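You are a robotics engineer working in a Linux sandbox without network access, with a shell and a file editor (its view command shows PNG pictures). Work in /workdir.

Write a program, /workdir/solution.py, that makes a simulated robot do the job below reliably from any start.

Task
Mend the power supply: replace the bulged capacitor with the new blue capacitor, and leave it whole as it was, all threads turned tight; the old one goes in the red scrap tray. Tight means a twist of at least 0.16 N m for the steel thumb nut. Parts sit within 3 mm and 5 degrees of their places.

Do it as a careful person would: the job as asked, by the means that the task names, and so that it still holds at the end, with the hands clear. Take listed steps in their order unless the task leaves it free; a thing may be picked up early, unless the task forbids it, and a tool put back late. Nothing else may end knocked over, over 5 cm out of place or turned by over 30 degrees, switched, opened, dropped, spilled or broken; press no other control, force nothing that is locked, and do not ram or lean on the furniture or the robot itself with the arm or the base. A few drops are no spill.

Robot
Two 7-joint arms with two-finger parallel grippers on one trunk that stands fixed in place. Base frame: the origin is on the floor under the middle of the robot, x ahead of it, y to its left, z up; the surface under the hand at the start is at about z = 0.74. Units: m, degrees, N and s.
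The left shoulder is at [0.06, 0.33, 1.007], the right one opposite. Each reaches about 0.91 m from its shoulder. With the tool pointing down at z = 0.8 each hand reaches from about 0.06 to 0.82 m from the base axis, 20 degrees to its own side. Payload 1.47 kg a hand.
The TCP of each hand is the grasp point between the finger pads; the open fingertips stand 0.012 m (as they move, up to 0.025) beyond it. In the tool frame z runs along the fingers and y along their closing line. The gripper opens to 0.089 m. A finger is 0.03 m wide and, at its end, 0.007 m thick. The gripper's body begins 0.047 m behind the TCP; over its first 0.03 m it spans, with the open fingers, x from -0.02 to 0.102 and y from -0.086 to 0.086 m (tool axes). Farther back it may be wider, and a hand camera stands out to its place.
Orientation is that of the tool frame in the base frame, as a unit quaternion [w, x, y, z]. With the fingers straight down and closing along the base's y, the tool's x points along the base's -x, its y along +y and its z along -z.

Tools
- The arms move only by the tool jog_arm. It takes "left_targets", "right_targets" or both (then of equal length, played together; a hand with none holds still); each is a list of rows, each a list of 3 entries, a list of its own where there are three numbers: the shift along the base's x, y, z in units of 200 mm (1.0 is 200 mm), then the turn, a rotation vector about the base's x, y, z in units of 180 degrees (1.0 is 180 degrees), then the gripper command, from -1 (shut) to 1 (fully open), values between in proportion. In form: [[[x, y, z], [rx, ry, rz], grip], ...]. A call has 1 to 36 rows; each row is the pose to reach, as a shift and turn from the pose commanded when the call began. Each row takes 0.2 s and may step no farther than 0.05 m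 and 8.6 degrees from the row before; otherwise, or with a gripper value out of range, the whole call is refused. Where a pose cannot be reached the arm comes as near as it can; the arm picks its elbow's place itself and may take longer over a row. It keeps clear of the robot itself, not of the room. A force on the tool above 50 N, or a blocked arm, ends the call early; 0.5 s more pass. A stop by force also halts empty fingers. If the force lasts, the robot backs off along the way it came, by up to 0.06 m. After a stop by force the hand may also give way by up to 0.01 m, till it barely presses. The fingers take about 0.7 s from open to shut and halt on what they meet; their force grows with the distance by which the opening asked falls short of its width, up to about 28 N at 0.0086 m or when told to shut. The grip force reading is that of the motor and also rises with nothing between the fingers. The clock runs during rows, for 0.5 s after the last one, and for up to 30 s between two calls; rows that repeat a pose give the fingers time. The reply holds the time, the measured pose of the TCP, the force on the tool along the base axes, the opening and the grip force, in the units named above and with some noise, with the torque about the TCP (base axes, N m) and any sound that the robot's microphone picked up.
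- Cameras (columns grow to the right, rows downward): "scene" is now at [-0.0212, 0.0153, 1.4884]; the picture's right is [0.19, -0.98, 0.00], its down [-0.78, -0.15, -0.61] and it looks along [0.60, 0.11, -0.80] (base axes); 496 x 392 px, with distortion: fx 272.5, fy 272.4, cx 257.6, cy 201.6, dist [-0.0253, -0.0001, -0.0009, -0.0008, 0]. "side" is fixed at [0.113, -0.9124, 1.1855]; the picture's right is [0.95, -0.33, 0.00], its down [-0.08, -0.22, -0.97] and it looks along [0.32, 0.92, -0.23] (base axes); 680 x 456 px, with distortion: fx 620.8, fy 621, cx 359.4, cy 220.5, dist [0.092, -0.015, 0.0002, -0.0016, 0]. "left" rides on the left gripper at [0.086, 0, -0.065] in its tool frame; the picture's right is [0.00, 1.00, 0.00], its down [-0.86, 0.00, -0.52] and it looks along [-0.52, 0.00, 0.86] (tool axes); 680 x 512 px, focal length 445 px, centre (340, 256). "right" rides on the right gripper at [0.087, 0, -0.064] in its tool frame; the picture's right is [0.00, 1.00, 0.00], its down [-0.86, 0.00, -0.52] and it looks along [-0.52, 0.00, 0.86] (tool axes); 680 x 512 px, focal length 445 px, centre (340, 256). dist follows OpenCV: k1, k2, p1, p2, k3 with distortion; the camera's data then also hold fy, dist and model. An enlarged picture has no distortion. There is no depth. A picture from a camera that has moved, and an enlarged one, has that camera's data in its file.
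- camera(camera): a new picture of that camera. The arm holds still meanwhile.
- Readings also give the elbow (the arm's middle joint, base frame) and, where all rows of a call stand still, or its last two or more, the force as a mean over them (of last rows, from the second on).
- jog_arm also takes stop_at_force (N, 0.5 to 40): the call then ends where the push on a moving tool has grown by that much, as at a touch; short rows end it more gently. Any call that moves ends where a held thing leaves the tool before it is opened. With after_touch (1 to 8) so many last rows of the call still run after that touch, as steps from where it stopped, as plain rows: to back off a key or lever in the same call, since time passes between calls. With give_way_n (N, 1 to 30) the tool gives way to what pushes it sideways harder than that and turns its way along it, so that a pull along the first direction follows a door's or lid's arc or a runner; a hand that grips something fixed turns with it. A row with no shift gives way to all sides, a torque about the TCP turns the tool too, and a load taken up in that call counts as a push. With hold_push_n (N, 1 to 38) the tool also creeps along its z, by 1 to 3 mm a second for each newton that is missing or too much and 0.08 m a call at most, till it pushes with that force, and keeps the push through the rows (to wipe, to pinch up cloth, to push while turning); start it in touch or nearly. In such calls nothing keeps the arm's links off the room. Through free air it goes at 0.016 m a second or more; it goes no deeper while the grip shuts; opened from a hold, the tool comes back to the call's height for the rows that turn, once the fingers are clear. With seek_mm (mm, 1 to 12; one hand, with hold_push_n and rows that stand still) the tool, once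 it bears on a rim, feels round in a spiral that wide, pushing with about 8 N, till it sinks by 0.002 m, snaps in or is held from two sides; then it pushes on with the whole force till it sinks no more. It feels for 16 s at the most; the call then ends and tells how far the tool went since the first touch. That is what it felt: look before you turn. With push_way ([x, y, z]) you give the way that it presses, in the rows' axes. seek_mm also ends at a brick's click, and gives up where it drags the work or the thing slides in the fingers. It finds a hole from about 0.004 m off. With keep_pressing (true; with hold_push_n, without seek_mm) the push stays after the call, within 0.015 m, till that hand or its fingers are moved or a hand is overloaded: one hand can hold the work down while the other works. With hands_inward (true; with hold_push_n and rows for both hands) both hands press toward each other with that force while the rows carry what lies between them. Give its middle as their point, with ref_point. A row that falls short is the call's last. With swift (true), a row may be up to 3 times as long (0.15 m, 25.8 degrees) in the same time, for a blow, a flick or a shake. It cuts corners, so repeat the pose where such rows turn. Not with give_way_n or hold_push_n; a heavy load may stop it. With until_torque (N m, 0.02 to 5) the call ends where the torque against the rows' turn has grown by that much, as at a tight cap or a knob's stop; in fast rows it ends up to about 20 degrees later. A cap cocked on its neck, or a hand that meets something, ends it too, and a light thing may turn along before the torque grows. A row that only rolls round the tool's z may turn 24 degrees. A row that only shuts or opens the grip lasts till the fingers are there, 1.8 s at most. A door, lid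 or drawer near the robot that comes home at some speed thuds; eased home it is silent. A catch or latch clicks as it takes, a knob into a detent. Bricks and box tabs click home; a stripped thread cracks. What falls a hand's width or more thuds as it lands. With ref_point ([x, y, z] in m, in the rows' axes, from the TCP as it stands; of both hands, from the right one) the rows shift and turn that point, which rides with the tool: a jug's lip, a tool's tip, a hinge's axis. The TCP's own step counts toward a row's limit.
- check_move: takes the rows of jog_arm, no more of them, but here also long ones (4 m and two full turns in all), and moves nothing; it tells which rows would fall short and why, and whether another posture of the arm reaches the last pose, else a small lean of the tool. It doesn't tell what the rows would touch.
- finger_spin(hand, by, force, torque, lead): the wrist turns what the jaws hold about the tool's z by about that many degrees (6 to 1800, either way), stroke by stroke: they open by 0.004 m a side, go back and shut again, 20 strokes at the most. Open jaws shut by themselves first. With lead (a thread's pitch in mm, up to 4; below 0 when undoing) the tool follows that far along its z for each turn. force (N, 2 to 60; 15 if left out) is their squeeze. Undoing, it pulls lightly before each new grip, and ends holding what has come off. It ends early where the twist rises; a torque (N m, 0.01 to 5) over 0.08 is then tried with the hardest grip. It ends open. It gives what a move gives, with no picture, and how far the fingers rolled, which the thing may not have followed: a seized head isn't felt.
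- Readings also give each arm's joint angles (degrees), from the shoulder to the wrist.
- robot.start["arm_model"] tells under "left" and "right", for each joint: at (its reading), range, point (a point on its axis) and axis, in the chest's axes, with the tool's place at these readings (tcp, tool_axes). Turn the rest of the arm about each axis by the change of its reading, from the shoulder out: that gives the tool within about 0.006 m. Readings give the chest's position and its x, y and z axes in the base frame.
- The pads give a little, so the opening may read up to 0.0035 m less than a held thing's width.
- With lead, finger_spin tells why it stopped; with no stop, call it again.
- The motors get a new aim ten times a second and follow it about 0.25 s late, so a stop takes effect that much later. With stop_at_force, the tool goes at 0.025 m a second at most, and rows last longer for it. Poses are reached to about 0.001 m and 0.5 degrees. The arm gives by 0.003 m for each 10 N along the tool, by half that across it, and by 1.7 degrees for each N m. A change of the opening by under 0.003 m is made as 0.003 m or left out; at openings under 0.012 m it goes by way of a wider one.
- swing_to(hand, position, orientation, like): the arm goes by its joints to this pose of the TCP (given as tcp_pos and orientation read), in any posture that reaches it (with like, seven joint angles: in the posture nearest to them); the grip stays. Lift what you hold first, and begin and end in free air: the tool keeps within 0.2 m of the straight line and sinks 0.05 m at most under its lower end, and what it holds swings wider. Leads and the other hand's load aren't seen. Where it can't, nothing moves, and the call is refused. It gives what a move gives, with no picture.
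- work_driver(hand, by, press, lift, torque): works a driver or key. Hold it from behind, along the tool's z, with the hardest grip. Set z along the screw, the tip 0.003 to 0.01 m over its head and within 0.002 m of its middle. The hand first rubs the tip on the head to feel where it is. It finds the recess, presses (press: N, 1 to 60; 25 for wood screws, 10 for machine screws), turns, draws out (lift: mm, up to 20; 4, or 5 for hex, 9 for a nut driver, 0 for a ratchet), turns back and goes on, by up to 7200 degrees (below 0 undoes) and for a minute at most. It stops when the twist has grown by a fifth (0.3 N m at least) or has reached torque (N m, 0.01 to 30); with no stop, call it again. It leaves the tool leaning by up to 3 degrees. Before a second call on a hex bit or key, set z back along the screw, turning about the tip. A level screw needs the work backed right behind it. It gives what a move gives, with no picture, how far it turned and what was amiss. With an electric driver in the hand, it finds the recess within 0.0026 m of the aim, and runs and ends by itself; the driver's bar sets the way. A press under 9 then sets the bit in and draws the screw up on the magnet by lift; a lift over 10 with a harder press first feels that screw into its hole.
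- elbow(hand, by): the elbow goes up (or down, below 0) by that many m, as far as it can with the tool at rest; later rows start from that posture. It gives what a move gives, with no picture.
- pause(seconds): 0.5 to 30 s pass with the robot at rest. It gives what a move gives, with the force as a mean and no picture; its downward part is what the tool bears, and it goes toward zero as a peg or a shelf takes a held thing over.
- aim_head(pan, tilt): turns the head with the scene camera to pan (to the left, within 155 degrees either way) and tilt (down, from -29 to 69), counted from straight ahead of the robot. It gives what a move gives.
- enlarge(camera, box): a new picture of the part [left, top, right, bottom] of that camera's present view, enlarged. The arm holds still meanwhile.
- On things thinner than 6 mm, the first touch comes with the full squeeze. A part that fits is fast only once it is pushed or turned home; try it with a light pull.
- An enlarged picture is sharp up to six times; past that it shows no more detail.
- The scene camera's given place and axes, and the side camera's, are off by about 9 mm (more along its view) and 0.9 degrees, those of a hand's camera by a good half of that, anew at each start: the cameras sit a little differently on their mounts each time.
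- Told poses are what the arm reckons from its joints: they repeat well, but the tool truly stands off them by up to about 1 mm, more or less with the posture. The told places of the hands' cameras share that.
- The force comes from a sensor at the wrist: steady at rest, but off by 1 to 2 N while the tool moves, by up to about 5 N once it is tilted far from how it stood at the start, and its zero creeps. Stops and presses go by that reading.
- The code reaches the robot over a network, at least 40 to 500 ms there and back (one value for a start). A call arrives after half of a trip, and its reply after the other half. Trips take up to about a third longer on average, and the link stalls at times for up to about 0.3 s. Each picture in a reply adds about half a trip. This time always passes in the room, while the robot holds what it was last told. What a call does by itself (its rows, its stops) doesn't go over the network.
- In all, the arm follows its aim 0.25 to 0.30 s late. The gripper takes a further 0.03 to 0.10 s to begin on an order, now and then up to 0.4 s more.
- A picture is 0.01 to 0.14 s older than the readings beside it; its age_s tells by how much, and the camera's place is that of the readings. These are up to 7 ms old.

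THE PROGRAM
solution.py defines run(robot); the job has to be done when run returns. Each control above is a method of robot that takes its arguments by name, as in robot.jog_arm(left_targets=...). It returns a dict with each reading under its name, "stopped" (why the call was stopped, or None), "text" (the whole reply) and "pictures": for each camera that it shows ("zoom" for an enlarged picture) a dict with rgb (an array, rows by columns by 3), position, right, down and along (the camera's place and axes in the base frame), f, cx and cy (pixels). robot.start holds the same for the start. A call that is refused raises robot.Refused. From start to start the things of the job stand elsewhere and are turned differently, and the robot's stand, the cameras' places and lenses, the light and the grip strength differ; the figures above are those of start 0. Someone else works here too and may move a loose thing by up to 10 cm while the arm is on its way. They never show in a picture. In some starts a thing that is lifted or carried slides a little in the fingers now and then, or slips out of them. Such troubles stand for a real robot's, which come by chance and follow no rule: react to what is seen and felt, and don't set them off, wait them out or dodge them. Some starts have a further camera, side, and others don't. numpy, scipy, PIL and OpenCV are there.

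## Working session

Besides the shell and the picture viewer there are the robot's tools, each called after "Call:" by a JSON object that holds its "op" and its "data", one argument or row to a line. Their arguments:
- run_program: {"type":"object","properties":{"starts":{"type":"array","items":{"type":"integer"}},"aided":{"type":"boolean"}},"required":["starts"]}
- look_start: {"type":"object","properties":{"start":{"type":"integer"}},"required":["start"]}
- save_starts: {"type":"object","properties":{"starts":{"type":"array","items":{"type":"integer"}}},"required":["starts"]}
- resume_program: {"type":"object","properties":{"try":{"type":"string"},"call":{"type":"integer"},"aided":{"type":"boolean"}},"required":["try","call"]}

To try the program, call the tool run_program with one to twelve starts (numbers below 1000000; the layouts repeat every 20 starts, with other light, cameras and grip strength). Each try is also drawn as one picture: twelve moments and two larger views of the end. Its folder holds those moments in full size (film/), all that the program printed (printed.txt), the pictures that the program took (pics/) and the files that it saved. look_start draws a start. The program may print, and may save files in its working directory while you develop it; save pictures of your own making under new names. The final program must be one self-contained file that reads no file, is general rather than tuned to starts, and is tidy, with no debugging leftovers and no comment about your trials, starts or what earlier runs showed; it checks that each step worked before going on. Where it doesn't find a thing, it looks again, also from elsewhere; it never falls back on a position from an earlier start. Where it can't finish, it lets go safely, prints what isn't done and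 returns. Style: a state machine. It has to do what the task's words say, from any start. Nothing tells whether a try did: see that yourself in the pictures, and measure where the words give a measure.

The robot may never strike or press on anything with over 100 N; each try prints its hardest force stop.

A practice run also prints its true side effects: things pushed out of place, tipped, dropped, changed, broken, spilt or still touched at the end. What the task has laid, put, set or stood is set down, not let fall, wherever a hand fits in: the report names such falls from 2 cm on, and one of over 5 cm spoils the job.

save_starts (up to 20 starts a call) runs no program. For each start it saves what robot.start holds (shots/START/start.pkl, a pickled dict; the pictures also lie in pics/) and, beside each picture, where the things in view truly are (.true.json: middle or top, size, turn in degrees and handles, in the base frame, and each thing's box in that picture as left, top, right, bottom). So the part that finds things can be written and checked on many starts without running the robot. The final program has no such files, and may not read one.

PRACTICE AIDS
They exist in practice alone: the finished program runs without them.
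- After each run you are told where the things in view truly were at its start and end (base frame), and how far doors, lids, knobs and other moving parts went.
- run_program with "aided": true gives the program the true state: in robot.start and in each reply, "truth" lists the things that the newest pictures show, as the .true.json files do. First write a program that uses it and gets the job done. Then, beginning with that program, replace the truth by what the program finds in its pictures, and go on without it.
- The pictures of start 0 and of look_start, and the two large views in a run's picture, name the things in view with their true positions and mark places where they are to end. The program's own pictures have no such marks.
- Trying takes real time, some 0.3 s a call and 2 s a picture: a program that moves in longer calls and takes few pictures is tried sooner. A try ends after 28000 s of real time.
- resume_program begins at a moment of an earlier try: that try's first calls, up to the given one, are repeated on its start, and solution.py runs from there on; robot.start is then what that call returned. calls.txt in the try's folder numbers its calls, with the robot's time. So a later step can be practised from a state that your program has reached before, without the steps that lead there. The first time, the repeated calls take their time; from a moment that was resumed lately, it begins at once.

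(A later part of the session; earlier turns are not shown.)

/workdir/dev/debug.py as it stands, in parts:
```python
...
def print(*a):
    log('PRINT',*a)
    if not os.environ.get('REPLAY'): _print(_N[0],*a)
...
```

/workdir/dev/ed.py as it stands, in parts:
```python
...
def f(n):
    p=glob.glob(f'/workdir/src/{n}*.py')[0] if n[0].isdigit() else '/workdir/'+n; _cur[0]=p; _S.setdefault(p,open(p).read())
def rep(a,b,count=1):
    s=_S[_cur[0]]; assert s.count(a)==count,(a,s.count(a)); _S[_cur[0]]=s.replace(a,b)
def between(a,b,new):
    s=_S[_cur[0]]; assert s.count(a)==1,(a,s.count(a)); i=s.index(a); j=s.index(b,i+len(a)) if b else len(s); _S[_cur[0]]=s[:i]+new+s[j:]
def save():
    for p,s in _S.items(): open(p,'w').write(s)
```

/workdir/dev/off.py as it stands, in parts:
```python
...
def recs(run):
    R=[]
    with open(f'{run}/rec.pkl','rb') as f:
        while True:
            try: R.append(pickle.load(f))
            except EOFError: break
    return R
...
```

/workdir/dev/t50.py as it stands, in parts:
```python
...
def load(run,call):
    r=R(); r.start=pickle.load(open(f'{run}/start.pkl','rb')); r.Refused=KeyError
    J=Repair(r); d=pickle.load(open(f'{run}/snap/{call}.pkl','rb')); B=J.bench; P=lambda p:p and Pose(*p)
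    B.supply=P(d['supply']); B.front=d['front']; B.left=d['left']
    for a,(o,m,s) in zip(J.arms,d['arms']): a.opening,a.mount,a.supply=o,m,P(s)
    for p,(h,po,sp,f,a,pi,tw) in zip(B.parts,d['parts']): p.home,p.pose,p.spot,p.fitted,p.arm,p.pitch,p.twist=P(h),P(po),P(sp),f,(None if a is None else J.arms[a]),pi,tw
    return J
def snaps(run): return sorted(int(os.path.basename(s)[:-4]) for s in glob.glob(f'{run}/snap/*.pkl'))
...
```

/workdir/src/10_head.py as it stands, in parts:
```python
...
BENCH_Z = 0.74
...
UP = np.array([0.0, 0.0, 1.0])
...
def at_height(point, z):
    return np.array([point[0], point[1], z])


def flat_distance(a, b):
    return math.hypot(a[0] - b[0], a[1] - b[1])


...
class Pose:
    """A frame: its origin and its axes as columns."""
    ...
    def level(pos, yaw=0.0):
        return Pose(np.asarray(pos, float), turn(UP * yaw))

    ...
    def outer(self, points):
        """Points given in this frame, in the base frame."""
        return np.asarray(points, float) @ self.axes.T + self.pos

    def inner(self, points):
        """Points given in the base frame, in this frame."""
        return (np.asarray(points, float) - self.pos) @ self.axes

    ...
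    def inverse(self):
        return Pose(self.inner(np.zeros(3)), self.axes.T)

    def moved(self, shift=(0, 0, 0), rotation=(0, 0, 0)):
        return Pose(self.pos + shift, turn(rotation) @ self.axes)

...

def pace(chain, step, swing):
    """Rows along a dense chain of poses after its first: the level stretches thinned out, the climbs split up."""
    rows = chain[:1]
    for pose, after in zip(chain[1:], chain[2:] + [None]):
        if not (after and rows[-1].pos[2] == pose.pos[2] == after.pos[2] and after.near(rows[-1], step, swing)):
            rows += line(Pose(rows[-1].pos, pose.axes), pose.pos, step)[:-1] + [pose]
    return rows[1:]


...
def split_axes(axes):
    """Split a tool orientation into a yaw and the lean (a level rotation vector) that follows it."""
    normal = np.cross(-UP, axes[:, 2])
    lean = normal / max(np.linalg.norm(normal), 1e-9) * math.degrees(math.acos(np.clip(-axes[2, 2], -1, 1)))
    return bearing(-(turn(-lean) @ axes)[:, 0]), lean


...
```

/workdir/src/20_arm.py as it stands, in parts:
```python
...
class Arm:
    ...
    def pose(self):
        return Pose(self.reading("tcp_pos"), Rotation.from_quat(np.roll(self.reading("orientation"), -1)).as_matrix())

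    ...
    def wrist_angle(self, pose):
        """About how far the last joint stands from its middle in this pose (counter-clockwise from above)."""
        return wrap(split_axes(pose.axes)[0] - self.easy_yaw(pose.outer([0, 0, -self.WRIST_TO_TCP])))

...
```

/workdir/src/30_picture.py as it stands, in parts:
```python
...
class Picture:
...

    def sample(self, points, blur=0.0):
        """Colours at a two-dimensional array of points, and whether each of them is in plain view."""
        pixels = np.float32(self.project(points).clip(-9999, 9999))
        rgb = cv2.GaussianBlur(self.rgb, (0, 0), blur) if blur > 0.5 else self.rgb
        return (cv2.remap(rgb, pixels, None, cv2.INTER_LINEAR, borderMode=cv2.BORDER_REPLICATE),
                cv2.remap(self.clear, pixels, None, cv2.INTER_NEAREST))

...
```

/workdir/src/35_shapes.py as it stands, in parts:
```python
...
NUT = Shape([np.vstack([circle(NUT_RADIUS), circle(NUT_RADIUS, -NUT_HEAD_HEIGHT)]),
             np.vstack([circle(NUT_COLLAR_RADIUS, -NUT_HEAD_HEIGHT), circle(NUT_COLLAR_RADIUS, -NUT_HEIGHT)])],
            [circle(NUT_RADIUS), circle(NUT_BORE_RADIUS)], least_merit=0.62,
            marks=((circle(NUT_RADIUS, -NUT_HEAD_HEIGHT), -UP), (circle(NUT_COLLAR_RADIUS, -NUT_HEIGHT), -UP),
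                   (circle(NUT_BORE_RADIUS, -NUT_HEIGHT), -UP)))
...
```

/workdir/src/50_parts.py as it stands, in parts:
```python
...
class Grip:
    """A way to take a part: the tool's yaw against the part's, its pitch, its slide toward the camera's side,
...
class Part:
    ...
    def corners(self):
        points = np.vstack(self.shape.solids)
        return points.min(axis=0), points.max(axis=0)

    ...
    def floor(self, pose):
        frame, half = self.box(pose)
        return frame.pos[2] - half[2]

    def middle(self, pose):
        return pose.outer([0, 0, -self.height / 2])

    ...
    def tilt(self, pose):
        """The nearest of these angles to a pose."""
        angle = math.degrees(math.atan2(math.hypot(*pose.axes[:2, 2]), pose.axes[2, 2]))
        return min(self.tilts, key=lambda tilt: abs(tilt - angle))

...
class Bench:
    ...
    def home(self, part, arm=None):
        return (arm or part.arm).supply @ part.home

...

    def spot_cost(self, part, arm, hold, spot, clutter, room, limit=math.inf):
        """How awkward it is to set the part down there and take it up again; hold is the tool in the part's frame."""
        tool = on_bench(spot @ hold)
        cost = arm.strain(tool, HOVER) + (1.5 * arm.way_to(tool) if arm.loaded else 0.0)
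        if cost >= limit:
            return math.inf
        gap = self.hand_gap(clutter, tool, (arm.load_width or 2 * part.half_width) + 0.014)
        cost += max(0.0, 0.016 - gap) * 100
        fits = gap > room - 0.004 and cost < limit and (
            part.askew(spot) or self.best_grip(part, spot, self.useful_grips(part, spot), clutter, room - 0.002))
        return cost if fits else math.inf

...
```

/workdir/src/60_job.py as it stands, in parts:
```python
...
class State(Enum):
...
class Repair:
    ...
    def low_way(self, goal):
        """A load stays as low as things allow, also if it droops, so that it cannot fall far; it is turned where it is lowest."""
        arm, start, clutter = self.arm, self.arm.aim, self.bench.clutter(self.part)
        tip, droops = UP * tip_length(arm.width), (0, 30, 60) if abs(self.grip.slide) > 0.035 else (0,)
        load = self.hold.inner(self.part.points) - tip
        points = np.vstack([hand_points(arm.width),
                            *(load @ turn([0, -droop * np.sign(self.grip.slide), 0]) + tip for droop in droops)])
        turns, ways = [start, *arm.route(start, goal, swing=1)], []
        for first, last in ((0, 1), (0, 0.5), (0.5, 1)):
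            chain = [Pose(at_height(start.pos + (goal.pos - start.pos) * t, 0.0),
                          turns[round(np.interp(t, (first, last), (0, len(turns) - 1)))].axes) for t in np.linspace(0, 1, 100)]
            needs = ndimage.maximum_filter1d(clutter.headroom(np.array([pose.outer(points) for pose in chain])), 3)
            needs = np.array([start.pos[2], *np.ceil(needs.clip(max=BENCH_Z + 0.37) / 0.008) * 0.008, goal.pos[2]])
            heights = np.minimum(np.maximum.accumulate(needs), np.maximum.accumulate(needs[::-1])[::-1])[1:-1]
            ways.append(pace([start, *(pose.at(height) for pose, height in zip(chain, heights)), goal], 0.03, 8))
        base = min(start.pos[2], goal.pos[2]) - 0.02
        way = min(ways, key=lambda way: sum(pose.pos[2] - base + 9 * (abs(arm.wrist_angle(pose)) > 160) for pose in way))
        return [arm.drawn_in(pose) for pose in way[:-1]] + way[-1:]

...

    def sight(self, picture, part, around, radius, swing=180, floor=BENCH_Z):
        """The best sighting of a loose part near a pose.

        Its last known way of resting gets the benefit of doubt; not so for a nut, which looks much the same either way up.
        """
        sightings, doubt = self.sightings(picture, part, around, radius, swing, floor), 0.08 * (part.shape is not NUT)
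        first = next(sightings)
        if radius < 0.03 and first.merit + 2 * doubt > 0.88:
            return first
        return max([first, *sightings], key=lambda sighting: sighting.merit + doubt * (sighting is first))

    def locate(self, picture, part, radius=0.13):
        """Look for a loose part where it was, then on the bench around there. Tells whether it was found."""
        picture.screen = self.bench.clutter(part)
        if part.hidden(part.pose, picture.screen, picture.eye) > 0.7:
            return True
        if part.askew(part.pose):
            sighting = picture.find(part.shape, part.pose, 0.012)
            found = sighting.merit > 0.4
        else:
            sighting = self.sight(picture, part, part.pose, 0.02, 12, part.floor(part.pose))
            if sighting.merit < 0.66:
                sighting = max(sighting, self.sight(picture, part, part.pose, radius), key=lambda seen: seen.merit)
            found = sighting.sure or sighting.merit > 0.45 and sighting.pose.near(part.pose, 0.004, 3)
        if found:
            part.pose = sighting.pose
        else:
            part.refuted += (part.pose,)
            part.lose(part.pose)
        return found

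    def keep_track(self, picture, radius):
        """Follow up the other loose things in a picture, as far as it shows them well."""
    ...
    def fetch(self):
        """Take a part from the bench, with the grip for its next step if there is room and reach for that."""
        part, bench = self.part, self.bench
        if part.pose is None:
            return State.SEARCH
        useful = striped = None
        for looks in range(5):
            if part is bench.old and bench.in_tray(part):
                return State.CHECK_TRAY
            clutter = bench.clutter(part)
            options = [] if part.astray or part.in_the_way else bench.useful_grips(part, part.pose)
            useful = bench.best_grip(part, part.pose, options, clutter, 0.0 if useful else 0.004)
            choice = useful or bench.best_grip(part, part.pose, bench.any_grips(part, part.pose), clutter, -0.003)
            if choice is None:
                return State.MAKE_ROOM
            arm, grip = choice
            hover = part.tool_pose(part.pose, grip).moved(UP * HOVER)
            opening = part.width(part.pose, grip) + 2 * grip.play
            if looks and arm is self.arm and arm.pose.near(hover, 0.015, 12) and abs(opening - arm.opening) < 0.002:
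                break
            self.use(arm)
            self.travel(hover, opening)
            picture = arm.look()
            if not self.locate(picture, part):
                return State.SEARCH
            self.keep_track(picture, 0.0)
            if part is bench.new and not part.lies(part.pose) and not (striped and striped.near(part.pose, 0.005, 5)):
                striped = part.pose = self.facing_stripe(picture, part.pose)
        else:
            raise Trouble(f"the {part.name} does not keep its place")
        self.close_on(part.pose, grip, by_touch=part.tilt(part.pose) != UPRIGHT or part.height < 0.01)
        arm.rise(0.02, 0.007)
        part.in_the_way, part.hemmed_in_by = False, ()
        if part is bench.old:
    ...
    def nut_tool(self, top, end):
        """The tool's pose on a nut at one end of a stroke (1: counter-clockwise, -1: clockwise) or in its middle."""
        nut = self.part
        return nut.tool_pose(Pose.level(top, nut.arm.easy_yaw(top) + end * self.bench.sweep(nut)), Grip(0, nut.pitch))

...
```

```bash
cd /workdir && PYTHONPATH=dev python3 - <<'EOF'
from ed import *
f('10')
rep('''def pace(chain''','''def ground_track(corners, count):
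    """Evenly spaced points on the floor under a line through corners."""
    stations = np.cumsum([0, *map(flat_distance, corners, corners[1:])])
    steps = np.linspace(0, stations[-1], count)
    return np.stack([*(np.interp(steps, stations, np.array(corners)[:, axis]) for axis in (0, 1)), 0 * steps], axis=1)


def pace(chain''')
f('30')
rep('''    def sample(self, points, blur=0.0):''','''    def straight_over(self, point):
        return flat_distance(self.eye, point) < 0.3 * (self.eye[2] - point[2])

    def sample(self, points, blur=0.0):''')
f('50')
rep('''    def spot_cost(self''','''    def corners_of_way(self, part, start, end):
        """Where a part is carried. The left stud is near the bench's edge, so a nut, which can roll, goes by the cover's middle."""
        stud = (self.supply @ self.nuts[0].home).pos
        near, far = sorted((start, end), key=lambda place: flat_distance(place, stud))
        if part.shape is not NUT or flat_distance(near, stud) > 0.03 or self.supply.inner(far)[1] > -0.06:
            return [start, end]
        detour = self.supply.outer([[0.02, 0, 0], [0.02, -0.09, 0]])
        return [start, *(detour if near is start else detour[::-1]), end]

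    def spot_cost(self''')
f('60')
between('''        for first, last in ((0, 1), (0, 0.5)''','''            needs = ndimage''','''        track = ground_track(self.bench.corners_of_way(self.part, start.pos, goal.pos), 100)
        for turning in ((0, len(track) - 1), (0, len(track) / 2), (len(track) / 2, len(track) - 1)):
            chain = [Pose(place, turns[round(np.interp(index, turning, (0, len(turns) - 1)))].axes)
                     for index, place in enumerate(track)]
''')
between('''    def sight(self, picture''','''    def locate(self''','''    def sight(self, picture, part, around, radius, swing=180, floor=BENCH_Z, trust=0.0):
        """The best sighting of a loose part near a pose; its last known way of resting gets the benefit of doubt.

        A nut looks much the same either way up, so it gets no more than trust; from straight above its ends cannot be told apart.
        """
        sightings, doubt = self.sightings(picture, part, around, radius, swing, floor), trust + 0.08 * (part.shape is not NUT)
        first = next(sightings)
        if radius < 0.03 and first.merit + 2 * doubt > 0.88:
            return first
        rivals = [rival for rival in sightings
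                  if abs(part.tilt(rival.pose) - part.tilt(around)) < 180 or not picture.straight_over(rival.pose.pos)]
        return max([first, *rivals], key=lambda sighting: sighting.merit + doubt * (sighting is first))

''')
rep('''    def locate(self, picture, part, radius=0.13):''','''    def locate(self, picture, part, trust=0.0):''')
rep('''            sighting = self.sight(picture, part, part.pose, 0.02, 12, part.floor(part.pose))
            if sighting.merit < 0.66:
                sighting = max(sighting, self.sight(picture, part, part.pose, radius), key=lambda seen: seen.merit)
''','''            sighting = self.sight(picture, part, part.pose, 0.02, 12, part.floor(part.pose), trust)
            if sighting.merit < 0.66:
                sighting = max(sighting, self.sight(picture, part, part.pose, 0.13, trust=trust), key=lambda seen: seen.merit)
''')
rep('''        for looks in range(5):
            if part is bench.old and''','''        for looks in range(7):
            if part is bench.old and''')
rep('''            if not self.locate(picture, part):
                return State.SEARCH
            self.keep_track(picture, 0.0)''','''            if not self.locate(picture, part, trust=0.1 * max(looks - 1, 0)):
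                return State.SEARCH
            self.keep_track(picture, 0.0)''')
save()
EOF
grep -n "self.locate(" src/60_job.py | cut -c1-150; awk 'length>130{print FILENAME":"FNR": "length}' src/*.py
cat > dev/t66.py <<'EOF'
from t50 import *
# left nut ways
for run in sorted(glob.glob('/workdir/runs/051_*')+glob.glob('/workdir/runs/043_*')):
    ss=snaps(run)
    for c in ss:
        J=load(run,c); B=J.bench; nut=B.nuts[0]
        if not nut.fitted and nut.pose: break
    arm=J.arm=nut.arm; J.part=nut; top=at_height(B.home(nut).pos,.881); T=J.nut_tool(top,1); J.grip=Grip(0,nut.pitch)
    J.hold=Pose.level(top,split_axes(T.axes)[0]).inverse()@T
    R=recs(run); r=R[c-6][2]; J.link.readings=dict(r); J.link.readings[arm.side+'_joint angles']=[0]*6+[arm.sign*arm.wrist_angle(T)]; J.link.readings[arm.side+'_gripper_width']=.0235; arm.aim=T
    way=J.low_way((nut.pose@J.hold).moved(UP*.025))
    print(run[-11:],len(way),'maxwrist %.0f'%max(abs(arm.wrist_angle(p)) for p in way),' '.join('%d,%d,%d'%tuple(np.round((B.supply.inner((p@J.hold.inverse()).pos)-[0,0,.754])*100)) for p in way))
EOF
cd dev && python3 t66.py
```

```text
475:            if not self.locate(picture, part, trust=0.1 * max(looks - 1, 0)):
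505:        if not self.locate(self.look_at(part.pose.pos, max(BENCH_Z + 0.2, part.pose.pos[2] + 0.1), afresh=True), part):
662:            if not self.locate(arm.look(load=[self.hold.inner(solid) for solid in old.shape.solids]), tray):
671:        if not self.locate(picture, tray):
674:        self.scrapped = self.locate(picture, old) and self.bench.in_tray(old)
src/50_parts.py:367: 132
043_start22 24 maxwrist 130 -8,0,14 -5,0,14 -4,0,14 -3,0,14 -3,0,13 0,0,13 2,-2,13 2,-4,13 2,-7,13 2,-7,10 2,-7,7 2,-8,7 2,-8,6 -1,-9,6 -3,-9,6 -6,-9,6 -9,-8,6 -12,-8,6 -15,-8,6 -15,-8,5 -18,-8,5 -18,-8,4 -18,-8,2 -19,-8,2
043_start24 31 maxwrist 130 -8,0,14 -6,0,14 -5,0,14 -4,0,14 -4,0,14 -4,0,13 -2,0,13 0,0,13 1,0,13 2,-1,13 2,-3,13 2,-5,13 2,-6,13 2,-7,13 2,-7,10 2,-7,7 2,-8,7 2,-8,6 2,-8,5 1,-10,5 0,-11,5 -1,-12,5 -2,-14,5 -3,-15,5 -4,-17,5 -5,-18,5 -6,-19,5 -6,-19,4 -6,-20,4 -7,-20,2 -7,-21,2
043_start25 27 maxwrist 130 -8,0,14 -6,0,14 -4,0,14 -4,0,14 -4,0,13 -1,0,13 1,0,13 2,-2,13 2,-4,13 2,-7,13 2,-7,13 2,-7,12 2,-8,10 2,-8,9 2,-8,8 2,-8,6 2,-9,6 2,-9,6 5,-9,6 7,-9,6 10,-8,6 12,-8,6 15,-8,6 15,-8,4 15,-8,4 16,-8,2 17,-8,2
043_start26 24 maxwrist 131 -8,0,14 -5,0,14 -4,0,14 -4,0,14 -4,0,14 -3,0,13 0,0,13 2,-2,13 2,-4,13 2,-7,13 2,-7,12 2,-7,12 2,-7,10 2,-8,8 2,-8,8 2,-9,6 0,-9,6 0,-9,6 -3,-10,6 -6,-11,6 -6,-11,6 -7,-11,4 -7,-11,2 -7,-11,2
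043_start27 27 maxwrist 130 -8,0,14 -5,0,14 -4,0,14 -4,0,13 -1,0,13 1,0,13 2,-2,13 2,-5,13 2,-7,13 2,-7,12 2,-7,10 2,-8,9 2,-8,8 2,-8,6 2,-9,6 2,-9,6 -1,-9,6 -4,-9,6 -7,-8,6 -8,-8,6 -9,-8,5 -12,-8,5 -12,-8,5 -12,-8,4 -14,-8,4 -14,-8,3 -14,-8,3
043_start28 26 maxwrist 130 -8,0,14 -5,0,14 -4,0,14 -4,0,14 -4,0,13 -1,0,13 2,0,13 2,-3,13 2,-5,13 2,-7,13 2,-7,12 2,-7,12 2,-8,10 2,-8,8 2,-8,8 2,-9,7 0,-9,7 -3,-9,7 -5,-9,7 -8,-9,7 -10,-9,7 -11,-9,6 -11,-9,6 -11,-9,5 -14,-9,5 -14,-9,3
051_start29 26 maxwrist 130 -8,0,14 -6,0,14 -5,0,14 -4,0,14 -4,0,13 -1,0,13 1,0,13 2,-2,13 2,-5,13 2,-7,13 2,-7,12 2,-7,12 2,-8,10 2,-8,8 2,-8,7 3,-10,7 5,-12,7 5,-13,7 5,-13,5 7,-15,5 9,-17,5 10,-18,5 10,-18,4 10,-19,4 11,-19,3 11,-20,3
051_start30 32 maxwrist 130 -8,0,14 -6,0,14 -4,0,14 -4,0,14 -3,0,13 -1,0,13 0,0,13 2,-1,13 2,-2,13 2,-4,13 2,-6,13 2,-7,13 2,-7,11 2,-8,9 2,-8,7 2,-8,6 2,-9,6 4,-9,6 6,-9,6 8,-9,6 10,-9,6 11,-8,6 13,-8,6 15,-8,6 15,-8,4 16,-8,2 18,-8,2 20,-8,2 21,-8,2 23,-8,2 25,-8,2 26,-8,2
051_start31 29 maxwrist 130 -8,0,14 -6,0,14 -4,0,14 -4,0,13 -2,0,13 1,0,13 2,-1,13 2,-3,13 2,-5,13 2,-7,13 2,-7,12 2,-8,10 2,-8,8 2,-8,7 2,-9,6 2,-9,6 4,-9,6 7,-9,6 9,-9,6 11,-9,6 13,-8,6 14,-8,4 14,-8,2 16,-8,2 19,-8,2 21,-8,2 23,-8,2 25,-8,2 27,-8,2
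051_start32 18 maxwrist 136 -8,0,14 -11,2,14 -13,4,14 -15,5,14 -15,5,14 -15,5,14 -15,6,13 -15,6,13 -15,6,10 -15,6,8 -16,6,8 -16,6,7 -17,7,7 -17,7,6 -17,7,6 -17,7,3 -19,8,3 -19,8,2
051_start33 26 maxwrist 130 -8,0,14 -5,0,14 -4,0,14 -4,0,14 -3,0,13 -1,0,13 2,-1,13 2,-3,13 2,-6,13 2,-7,13 2,-7,12 2,-7,10 2,-8,9 2,-8,8 2,-8,6 3,-9,6 4,-9,6 7,-9,6 9,-8,6 12,-8,6 15,-8,6 16,-8,6 17,-8,4 17,-8,2 20,-8,2 22,-7,2
051_start34 24 maxwrist 137 -8,0,14 -5,0,14 -4,0,14 -4,0,14 -3,0,14 -3,0,13 0,0,13 2,-2,13 2,-5,13 2,-7,13 2,-7,12 2,-7,10 2,-8,9 2,-8,8 2,-9,8 2,-9,6 -1,-9,6 -3,-9,6 -3,-9,6 -6,-10,6 -9,-10,6 -11,-10,6 -11,-10,4 -11,-10,2
```

```bash
cd /workdir && awk 'length>130 {print FILENAME": "FNR}' src/*.py; sed -n 355,400p src/50_parts.py; cat dev/build.sh
```

```text
src/50_parts.py: 367

    # ---- places to put things

    def inland(self, points):
        """How far inside the bench's edges the points lie."""
        return (self.supply.inner(points)[..., :2] + [self.left, self.front]).min(axis=-1)

    def margins(self, points, clutter):
        """For each set of points, the room between it and other things or the bench's edge."""
        return np.minimum(clutter.gaps(points), self.inland(points) - 0.005).min(axis=-1)

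    def corners_of_way(self, part, start, end):
        """Where a part is carried. The left stud is near the bench's edge, so a nut, which can roll, goes by the cover's middle."""
        stud = (self.supply @ self.nuts[0].home).pos
        near, far = sorted((start, end), key=lambda place: flat_distance(place, stud))
        if part.shape is not NUT or flat_distance(near, stud) > 0.03 or self.supply.inner(far)[1] > -0.06:
            return [start, end]
        detour = self.supply.outer([[0.02, 0, 0], [0.02, -0.09, 0]])
        return [start, *(detour if near is start else detour[::-1]), end]

    def spot_cost(self, part, arm, hold, spot, clutter, room, limit=math.inf):
        """How awkward it is to set the part down there and take it up again; hold is the tool in the part's frame."""
        tool = on_bench(spot @ hold)
        cost = arm.strain(tool, HOVER) + (1.5 * arm.way_to(tool) if arm.loaded else 0.0)
        if cost >= limit:
            return math.inf
        gap = self.hand_gap(clutter, tool, (arm.load_width or 2 * part.half_width) + 0.014)
        cost += max(0.0, 0.016 - gap) * 100
        fits = gap > room - 0.004 and cost < limit and (
            part.askew(spot) or self.best_grip(part, spot, self.useful_grips(part, spot), clutter, room - 0.002))
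        return cost if fits else math.inf

    def free_spot(self, part, arm, hold, clutter, tilt=UPRIGHT, pull=None, room=0.009):
        """The best pose on the bench with so much room around, or None: near the supply, or packed toward pull."""
        places = self.supply.outer(lattice(np.arange(-self.left, 0.6, 0.0125), np.arange(-self.front, 0.16, 0.0125), (0,)))
        takers = [arm] if tilt or part is self.old else [arm, part.arm]
        stretch = np.max([np.linalg.norm((places - taker.shoulder)[:, :2], axis=1) for taker in takers], axis=0)
        places, stretch = places[stretch < 0.72], stretch[stretch < 0.72]
        ample = 0.05 if part is self.new else 0.03
        roll_off = np.maximum(0.12 - self.inland(places), 0) * (5 if part in self.plates else 25)
        options = []
        for yaw in self.supply.yaw + np.arange(0, 180, 15):
            points = places[:, None] + part.resting(np.zeros(3), yaw, tilt).outer(part.points)
            gaps = self.margins(points, clutter)
            if pull is None:
                costs = (1.5 * np.maximum(ample - gaps, 0) / ample + 2 * np.linalg.norm(places - self.supply.pos, axis=1)
#!/bin/bash
# build.sh [final | dev | resume RUN CALL]
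cd /workdir
cat src/[0-9]*.py > solution.py
[ "$1" = final ] && exit 0
cat dev/debug.py >> solution.py
[ -n "$EXTRA" ] && cat $EXTRA >> solution.py
if [ "$1" = resume ]; then python3 - "$2" "$3" >> solution.py <<'PY'
import sys,pickle,base64
d=pickle.load(open(f'/workdir/runs/{sys.argv[1]}/snap/{sys.argv[2]}.pkl','rb')); m=pickle.load(open('/workdir/shots/0/start.pkl','rb'))['arm_model']
print('_RESUME=%r'%base64.b64encode(pickle.dumps((d,m,int(sys.argv[2])))))
PY
fi
python3 -m py_compile solution.py
```

```bash
cd /workdir && python3 - <<'E'
p='src/50_parts.py'
s=open(p).read()
s=s.replace('"""Where a part is carried. The left stud is near the bench\'s edge, so a nut, which can roll, goes by the cover\'s middle."""','"""Where a part is carried. The left stud is near the bench\'s edge, so its nut, which can roll, goes over the cover."""')
open(p,'w').write(s)
E
awk 'length>130 {print FILENAME": "FNR}' src/*.py; dev/build.sh final; python3 -m py_compile solution.py; grep -n "open(\|pickle\|truth" solution.py | head; wc -l solution.py; cp solution.py dev/build_054.py
```

```text
2131 solution.py
```

Call:
{"op": "run_program", "data": {
  "starts": [40,41,42,43,44]
}}

```text
start 40: the program ran to its end; ended at 769 s after 304 calls; force stops 0; side effects: none; picture: runs/054_start40/film.png
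truly, at the start (base frame, m): green capacitor cover middle [0.545, 0.165, 0.821], turned -90.0 degrees; blue capacitor middle [0.457, 0.005, 0.753], turned -39.0 degrees; steel thumb nut middle [0.545, 0.247, 0.858], turned -90.0 degrees; steel thumb nut middle [0.545, 0.083, 0.858], turned -90.0 degrees; red scrap tray top [0.424, 0.287, 0.744], turned -81.0 degrees; red scrap tray middle [0.424, 0.287, 0.754], turned -81.0 degrees; power supply chassis middle [0.59, 0.165, 0.8], turned -90.0 degrees; small plywood block middle [0.55, -0.04, 0.749], turned -90.0 degrees
truly, at the end (base frame, m): green capacitor cover middle [0.545, 0.164, 0.821], turned -89.0 degrees; blue capacitor middle [0.545, 0.165, 0.81], turned -90.0 degrees; steel thumb nut middle [0.545, 0.247, 0.858], turned 130.0 degrees; steel thumb nut middle [0.545, 0.083, 0.858], turned 114.0 degrees; bulged capacitor middle [0.425, 0.288, 0.771], turned -80.0 degrees; red scrap tray top [0.424, 0.287, 0.744], turned -81.0 degrees; red scrap tray middle [0.424, 0.287, 0.754], turned -81.0 degrees
The supply is mended: left thumb nut 0.24 N m, right thumb nut 0.24 N m

start 41: the program ran to its end; ended at 904 s after 344 calls; force stops 0; side effects: none; picture: runs/054_start41/film.png
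truly, at the start (base frame, m): green capacitor cover middle [0.545, 0.065, 0.821], turned -90.0 degrees; blue capacitor middle [0.623, -0.181, 0.753], turned -31.0 degrees; steel thumb nut middle [0.545, 0.147, 0.858], turned -90.0 degrees; steel thumb nut middle [0.545, -0.017, 0.858], turned -90.0 degrees; red scrap tray top [0.358, 0.073, 0.744], turned -57.0 degrees; red scrap tray middle [0.358, 0.073, 0.754], turned -57.0 degrees; small plywood block middle [0.55, -0.14, 0.749], turned -90.0 degrees
truly, at the end (base frame, m): green capacitor cover middle [0.545, 0.064, 0.821], turned -90.0 degrees; blue capacitor middle [0.545, 0.065, 0.81], turned -90.0 degrees; steel thumb nut middle [0.545, 0.147, 0.858], turned -125.0 degrees; steel thumb nut middle [0.545, -0.017, 0.858], turned 111.0 degrees; bulged capacitor middle [0.358, 0.074, 0.771], turned -100.0 degrees; red scrap tray top [0.358, 0.073, 0.744], turned -57.0 degrees
The supply is mended: left thumb nut 0.25 N m, right thumb nut 0.22 N m

start 42: the program ran to its end; ended at 1175 s after 571 calls; force stops 0; side effects: none; picture: runs/054_start42/film.png
truly, at the start (base frame, m): green capacitor cover middle [0.658, 0.042, 0.821], turned -45.0 degrees; blue capacitor middle [0.713, -0.123, 0.753], turned -180.0 degrees; steel thumb nut middle [0.6, 0.1, 0.858], turned -45.0 degrees; steel thumb nut middle [0.716, -0.016, 0.858], turned -45.0 degrees; red scrap tray top [0.487, 0.008, 0.744], turned -81.0 degrees; red scrap tray middle [0.487, 0.008, 0.754], turned -81.0 degrees; power supply chassis middle [0.689, 0.074, 0.8], turned -45.0 degrees
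truly, at the end (base frame, m): aluminium clamp bar middle [0.659, 0.045, 0.852], turned -43.0 degrees; red insulating strip middle [0.51, 0.177, 0.742], turned 47.0 degrees; green capacitor cover middle [0.555, -0.103, 0.77], turned 17.0 degrees; blue capacitor middle [0.625, 0.075, 0.811], turned -45.0 degrees; blue capacitor middle [0.658, 0.042, 0.811], turned -42.0 degrees; blue capacitor middle [0.69, 0.01, 0.811], turned -45.0 degrees; steel thumb nut middle [0.413, -0.108, 0.747], turned 0.0 degrees; steel thumb nut middle [0.647, -0.208, 0.747], turned -11.0 degrees; bulged capacitor middle [0.485, 0.005, 0.771], turned -53.0 degrees; red scrap tray top [0.487, 0.008, 0.744], turned -81.0 degrees
put_on: the clamp bar does not go over the studs
put_on: the clamp bar does not go over the studs
put_on: the clamp bar does not go over the studs
put_on: the clamp bar does not go over the studs
put_on: the clamp bar does not go over the studs
put_on: the clamp bar does not go over the studs
Not done: the cover is not in its place; the insulating strip is not in its place; the clamp bar is not in its place; the left thumb nut is not in its place; the right thumb nut is not in its place; the left thumb nut is not known to be tight; the right thumb nut is not known to be tight

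start 43: the program ran to its end; ended at 871 s after 330 calls; force stops 0; side effects: none; picture: runs/054_start43/film.png
truly, at the start (base frame, m): green capacitor cover middle [0.545, 0.015, 0.821], turned -90.0 degrees; blue capacitor middle [0.485, -0.152, 0.753], turned 31.0 degrees; steel thumb nut middle [0.545, 0.097, 0.858], turned -90.0 degrees; steel thumb nut middle [0.545, -0.067, 0.858], turned -90.0 degrees; red scrap tray top [0.362, 0.003, 0.744], turned -77.0 degrees; small plywood block middle [0.55, -0.19, 0.749], turned -90.0 degrees; red scrap tray middle [0.362, 0.003, 0.754], turned -77.0 degrees; power supply chassis middle [0.59, 0.015, 0.8], turned -90.0 degrees
truly, at the end (base frame, m): green capacitor cover middle [0.545, 0.015, 0.821], turned -90.0 degrees; blue capacitor middle [0.545, 0.015, 0.81], turned -90.0 degrees; steel thumb nut middle [0.545, 0.097, 0.858], turned 51.0 degrees; steel thumb nut middle [0.545, -0.067, 0.858], turned -106.0 degrees; bulged capacitor middle [0.361, 0.002, 0.771], turned -100.0 degrees; red scrap tray top [0.362, 0.003, 0.744], turned -77.0 degrees
The supply is mended: left thumb nut 0.22 N m, right thumb nut 0.23 N m

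start 44: the program ran to its end; ended at 906 s after 352 calls; force stops 0; side effects: none; picture: runs/054_start44/film.png
truly, at the start (base frame, m): green capacitor cover middle [0.545, -0.035, 0.821], turned -90.0 degrees; blue capacitor middle [0.431, -0.066, 0.753], turned 113.0 degrees; steel thumb nut middle [0.545, 0.047, 0.858], turned -90.0 degrees; steel thumb nut middle [0.545, -0.117, 0.858], turned -90.0 degrees; red scrap tray top [0.414, 0.091, 0.744], turned -60.0 degrees; red scrap tray middle [0.414, 0.091, 0.754], turned -60.0 degrees; power supply chassis middle [0.59, -0.035, 0.8], turned -90.0 degrees; small plywood block middle [0.55, -0.24, 0.749], turned -90.0 degrees
truly, at the end (base frame, m): green capacitor cover middle [0.545, -0.035, 0.821], turned -90.0 degrees; blue capacitor middle [0.545, -0.035, 0.81], turned -90.0 degrees; steel thumb nut middle [0.545, 0.047, 0.858], turned 72.0 degrees; steel thumb nut middle [0.545, -0.117, 0.858], turned 99.0 degrees; bulged capacitor middle [0.414, 0.092, 0.771], turned -70.0 degrees; red scrap tray top [0.414, 0.091, 0.744], turned -60.0 degrees; small plywood block middle [0.55, -0.24, 0.749], turned -90.0 degrees
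put_on: the load left the right hand
The supply is mended: left thumb nut 0.27 N m, right thumb nut 0.22 N m
```

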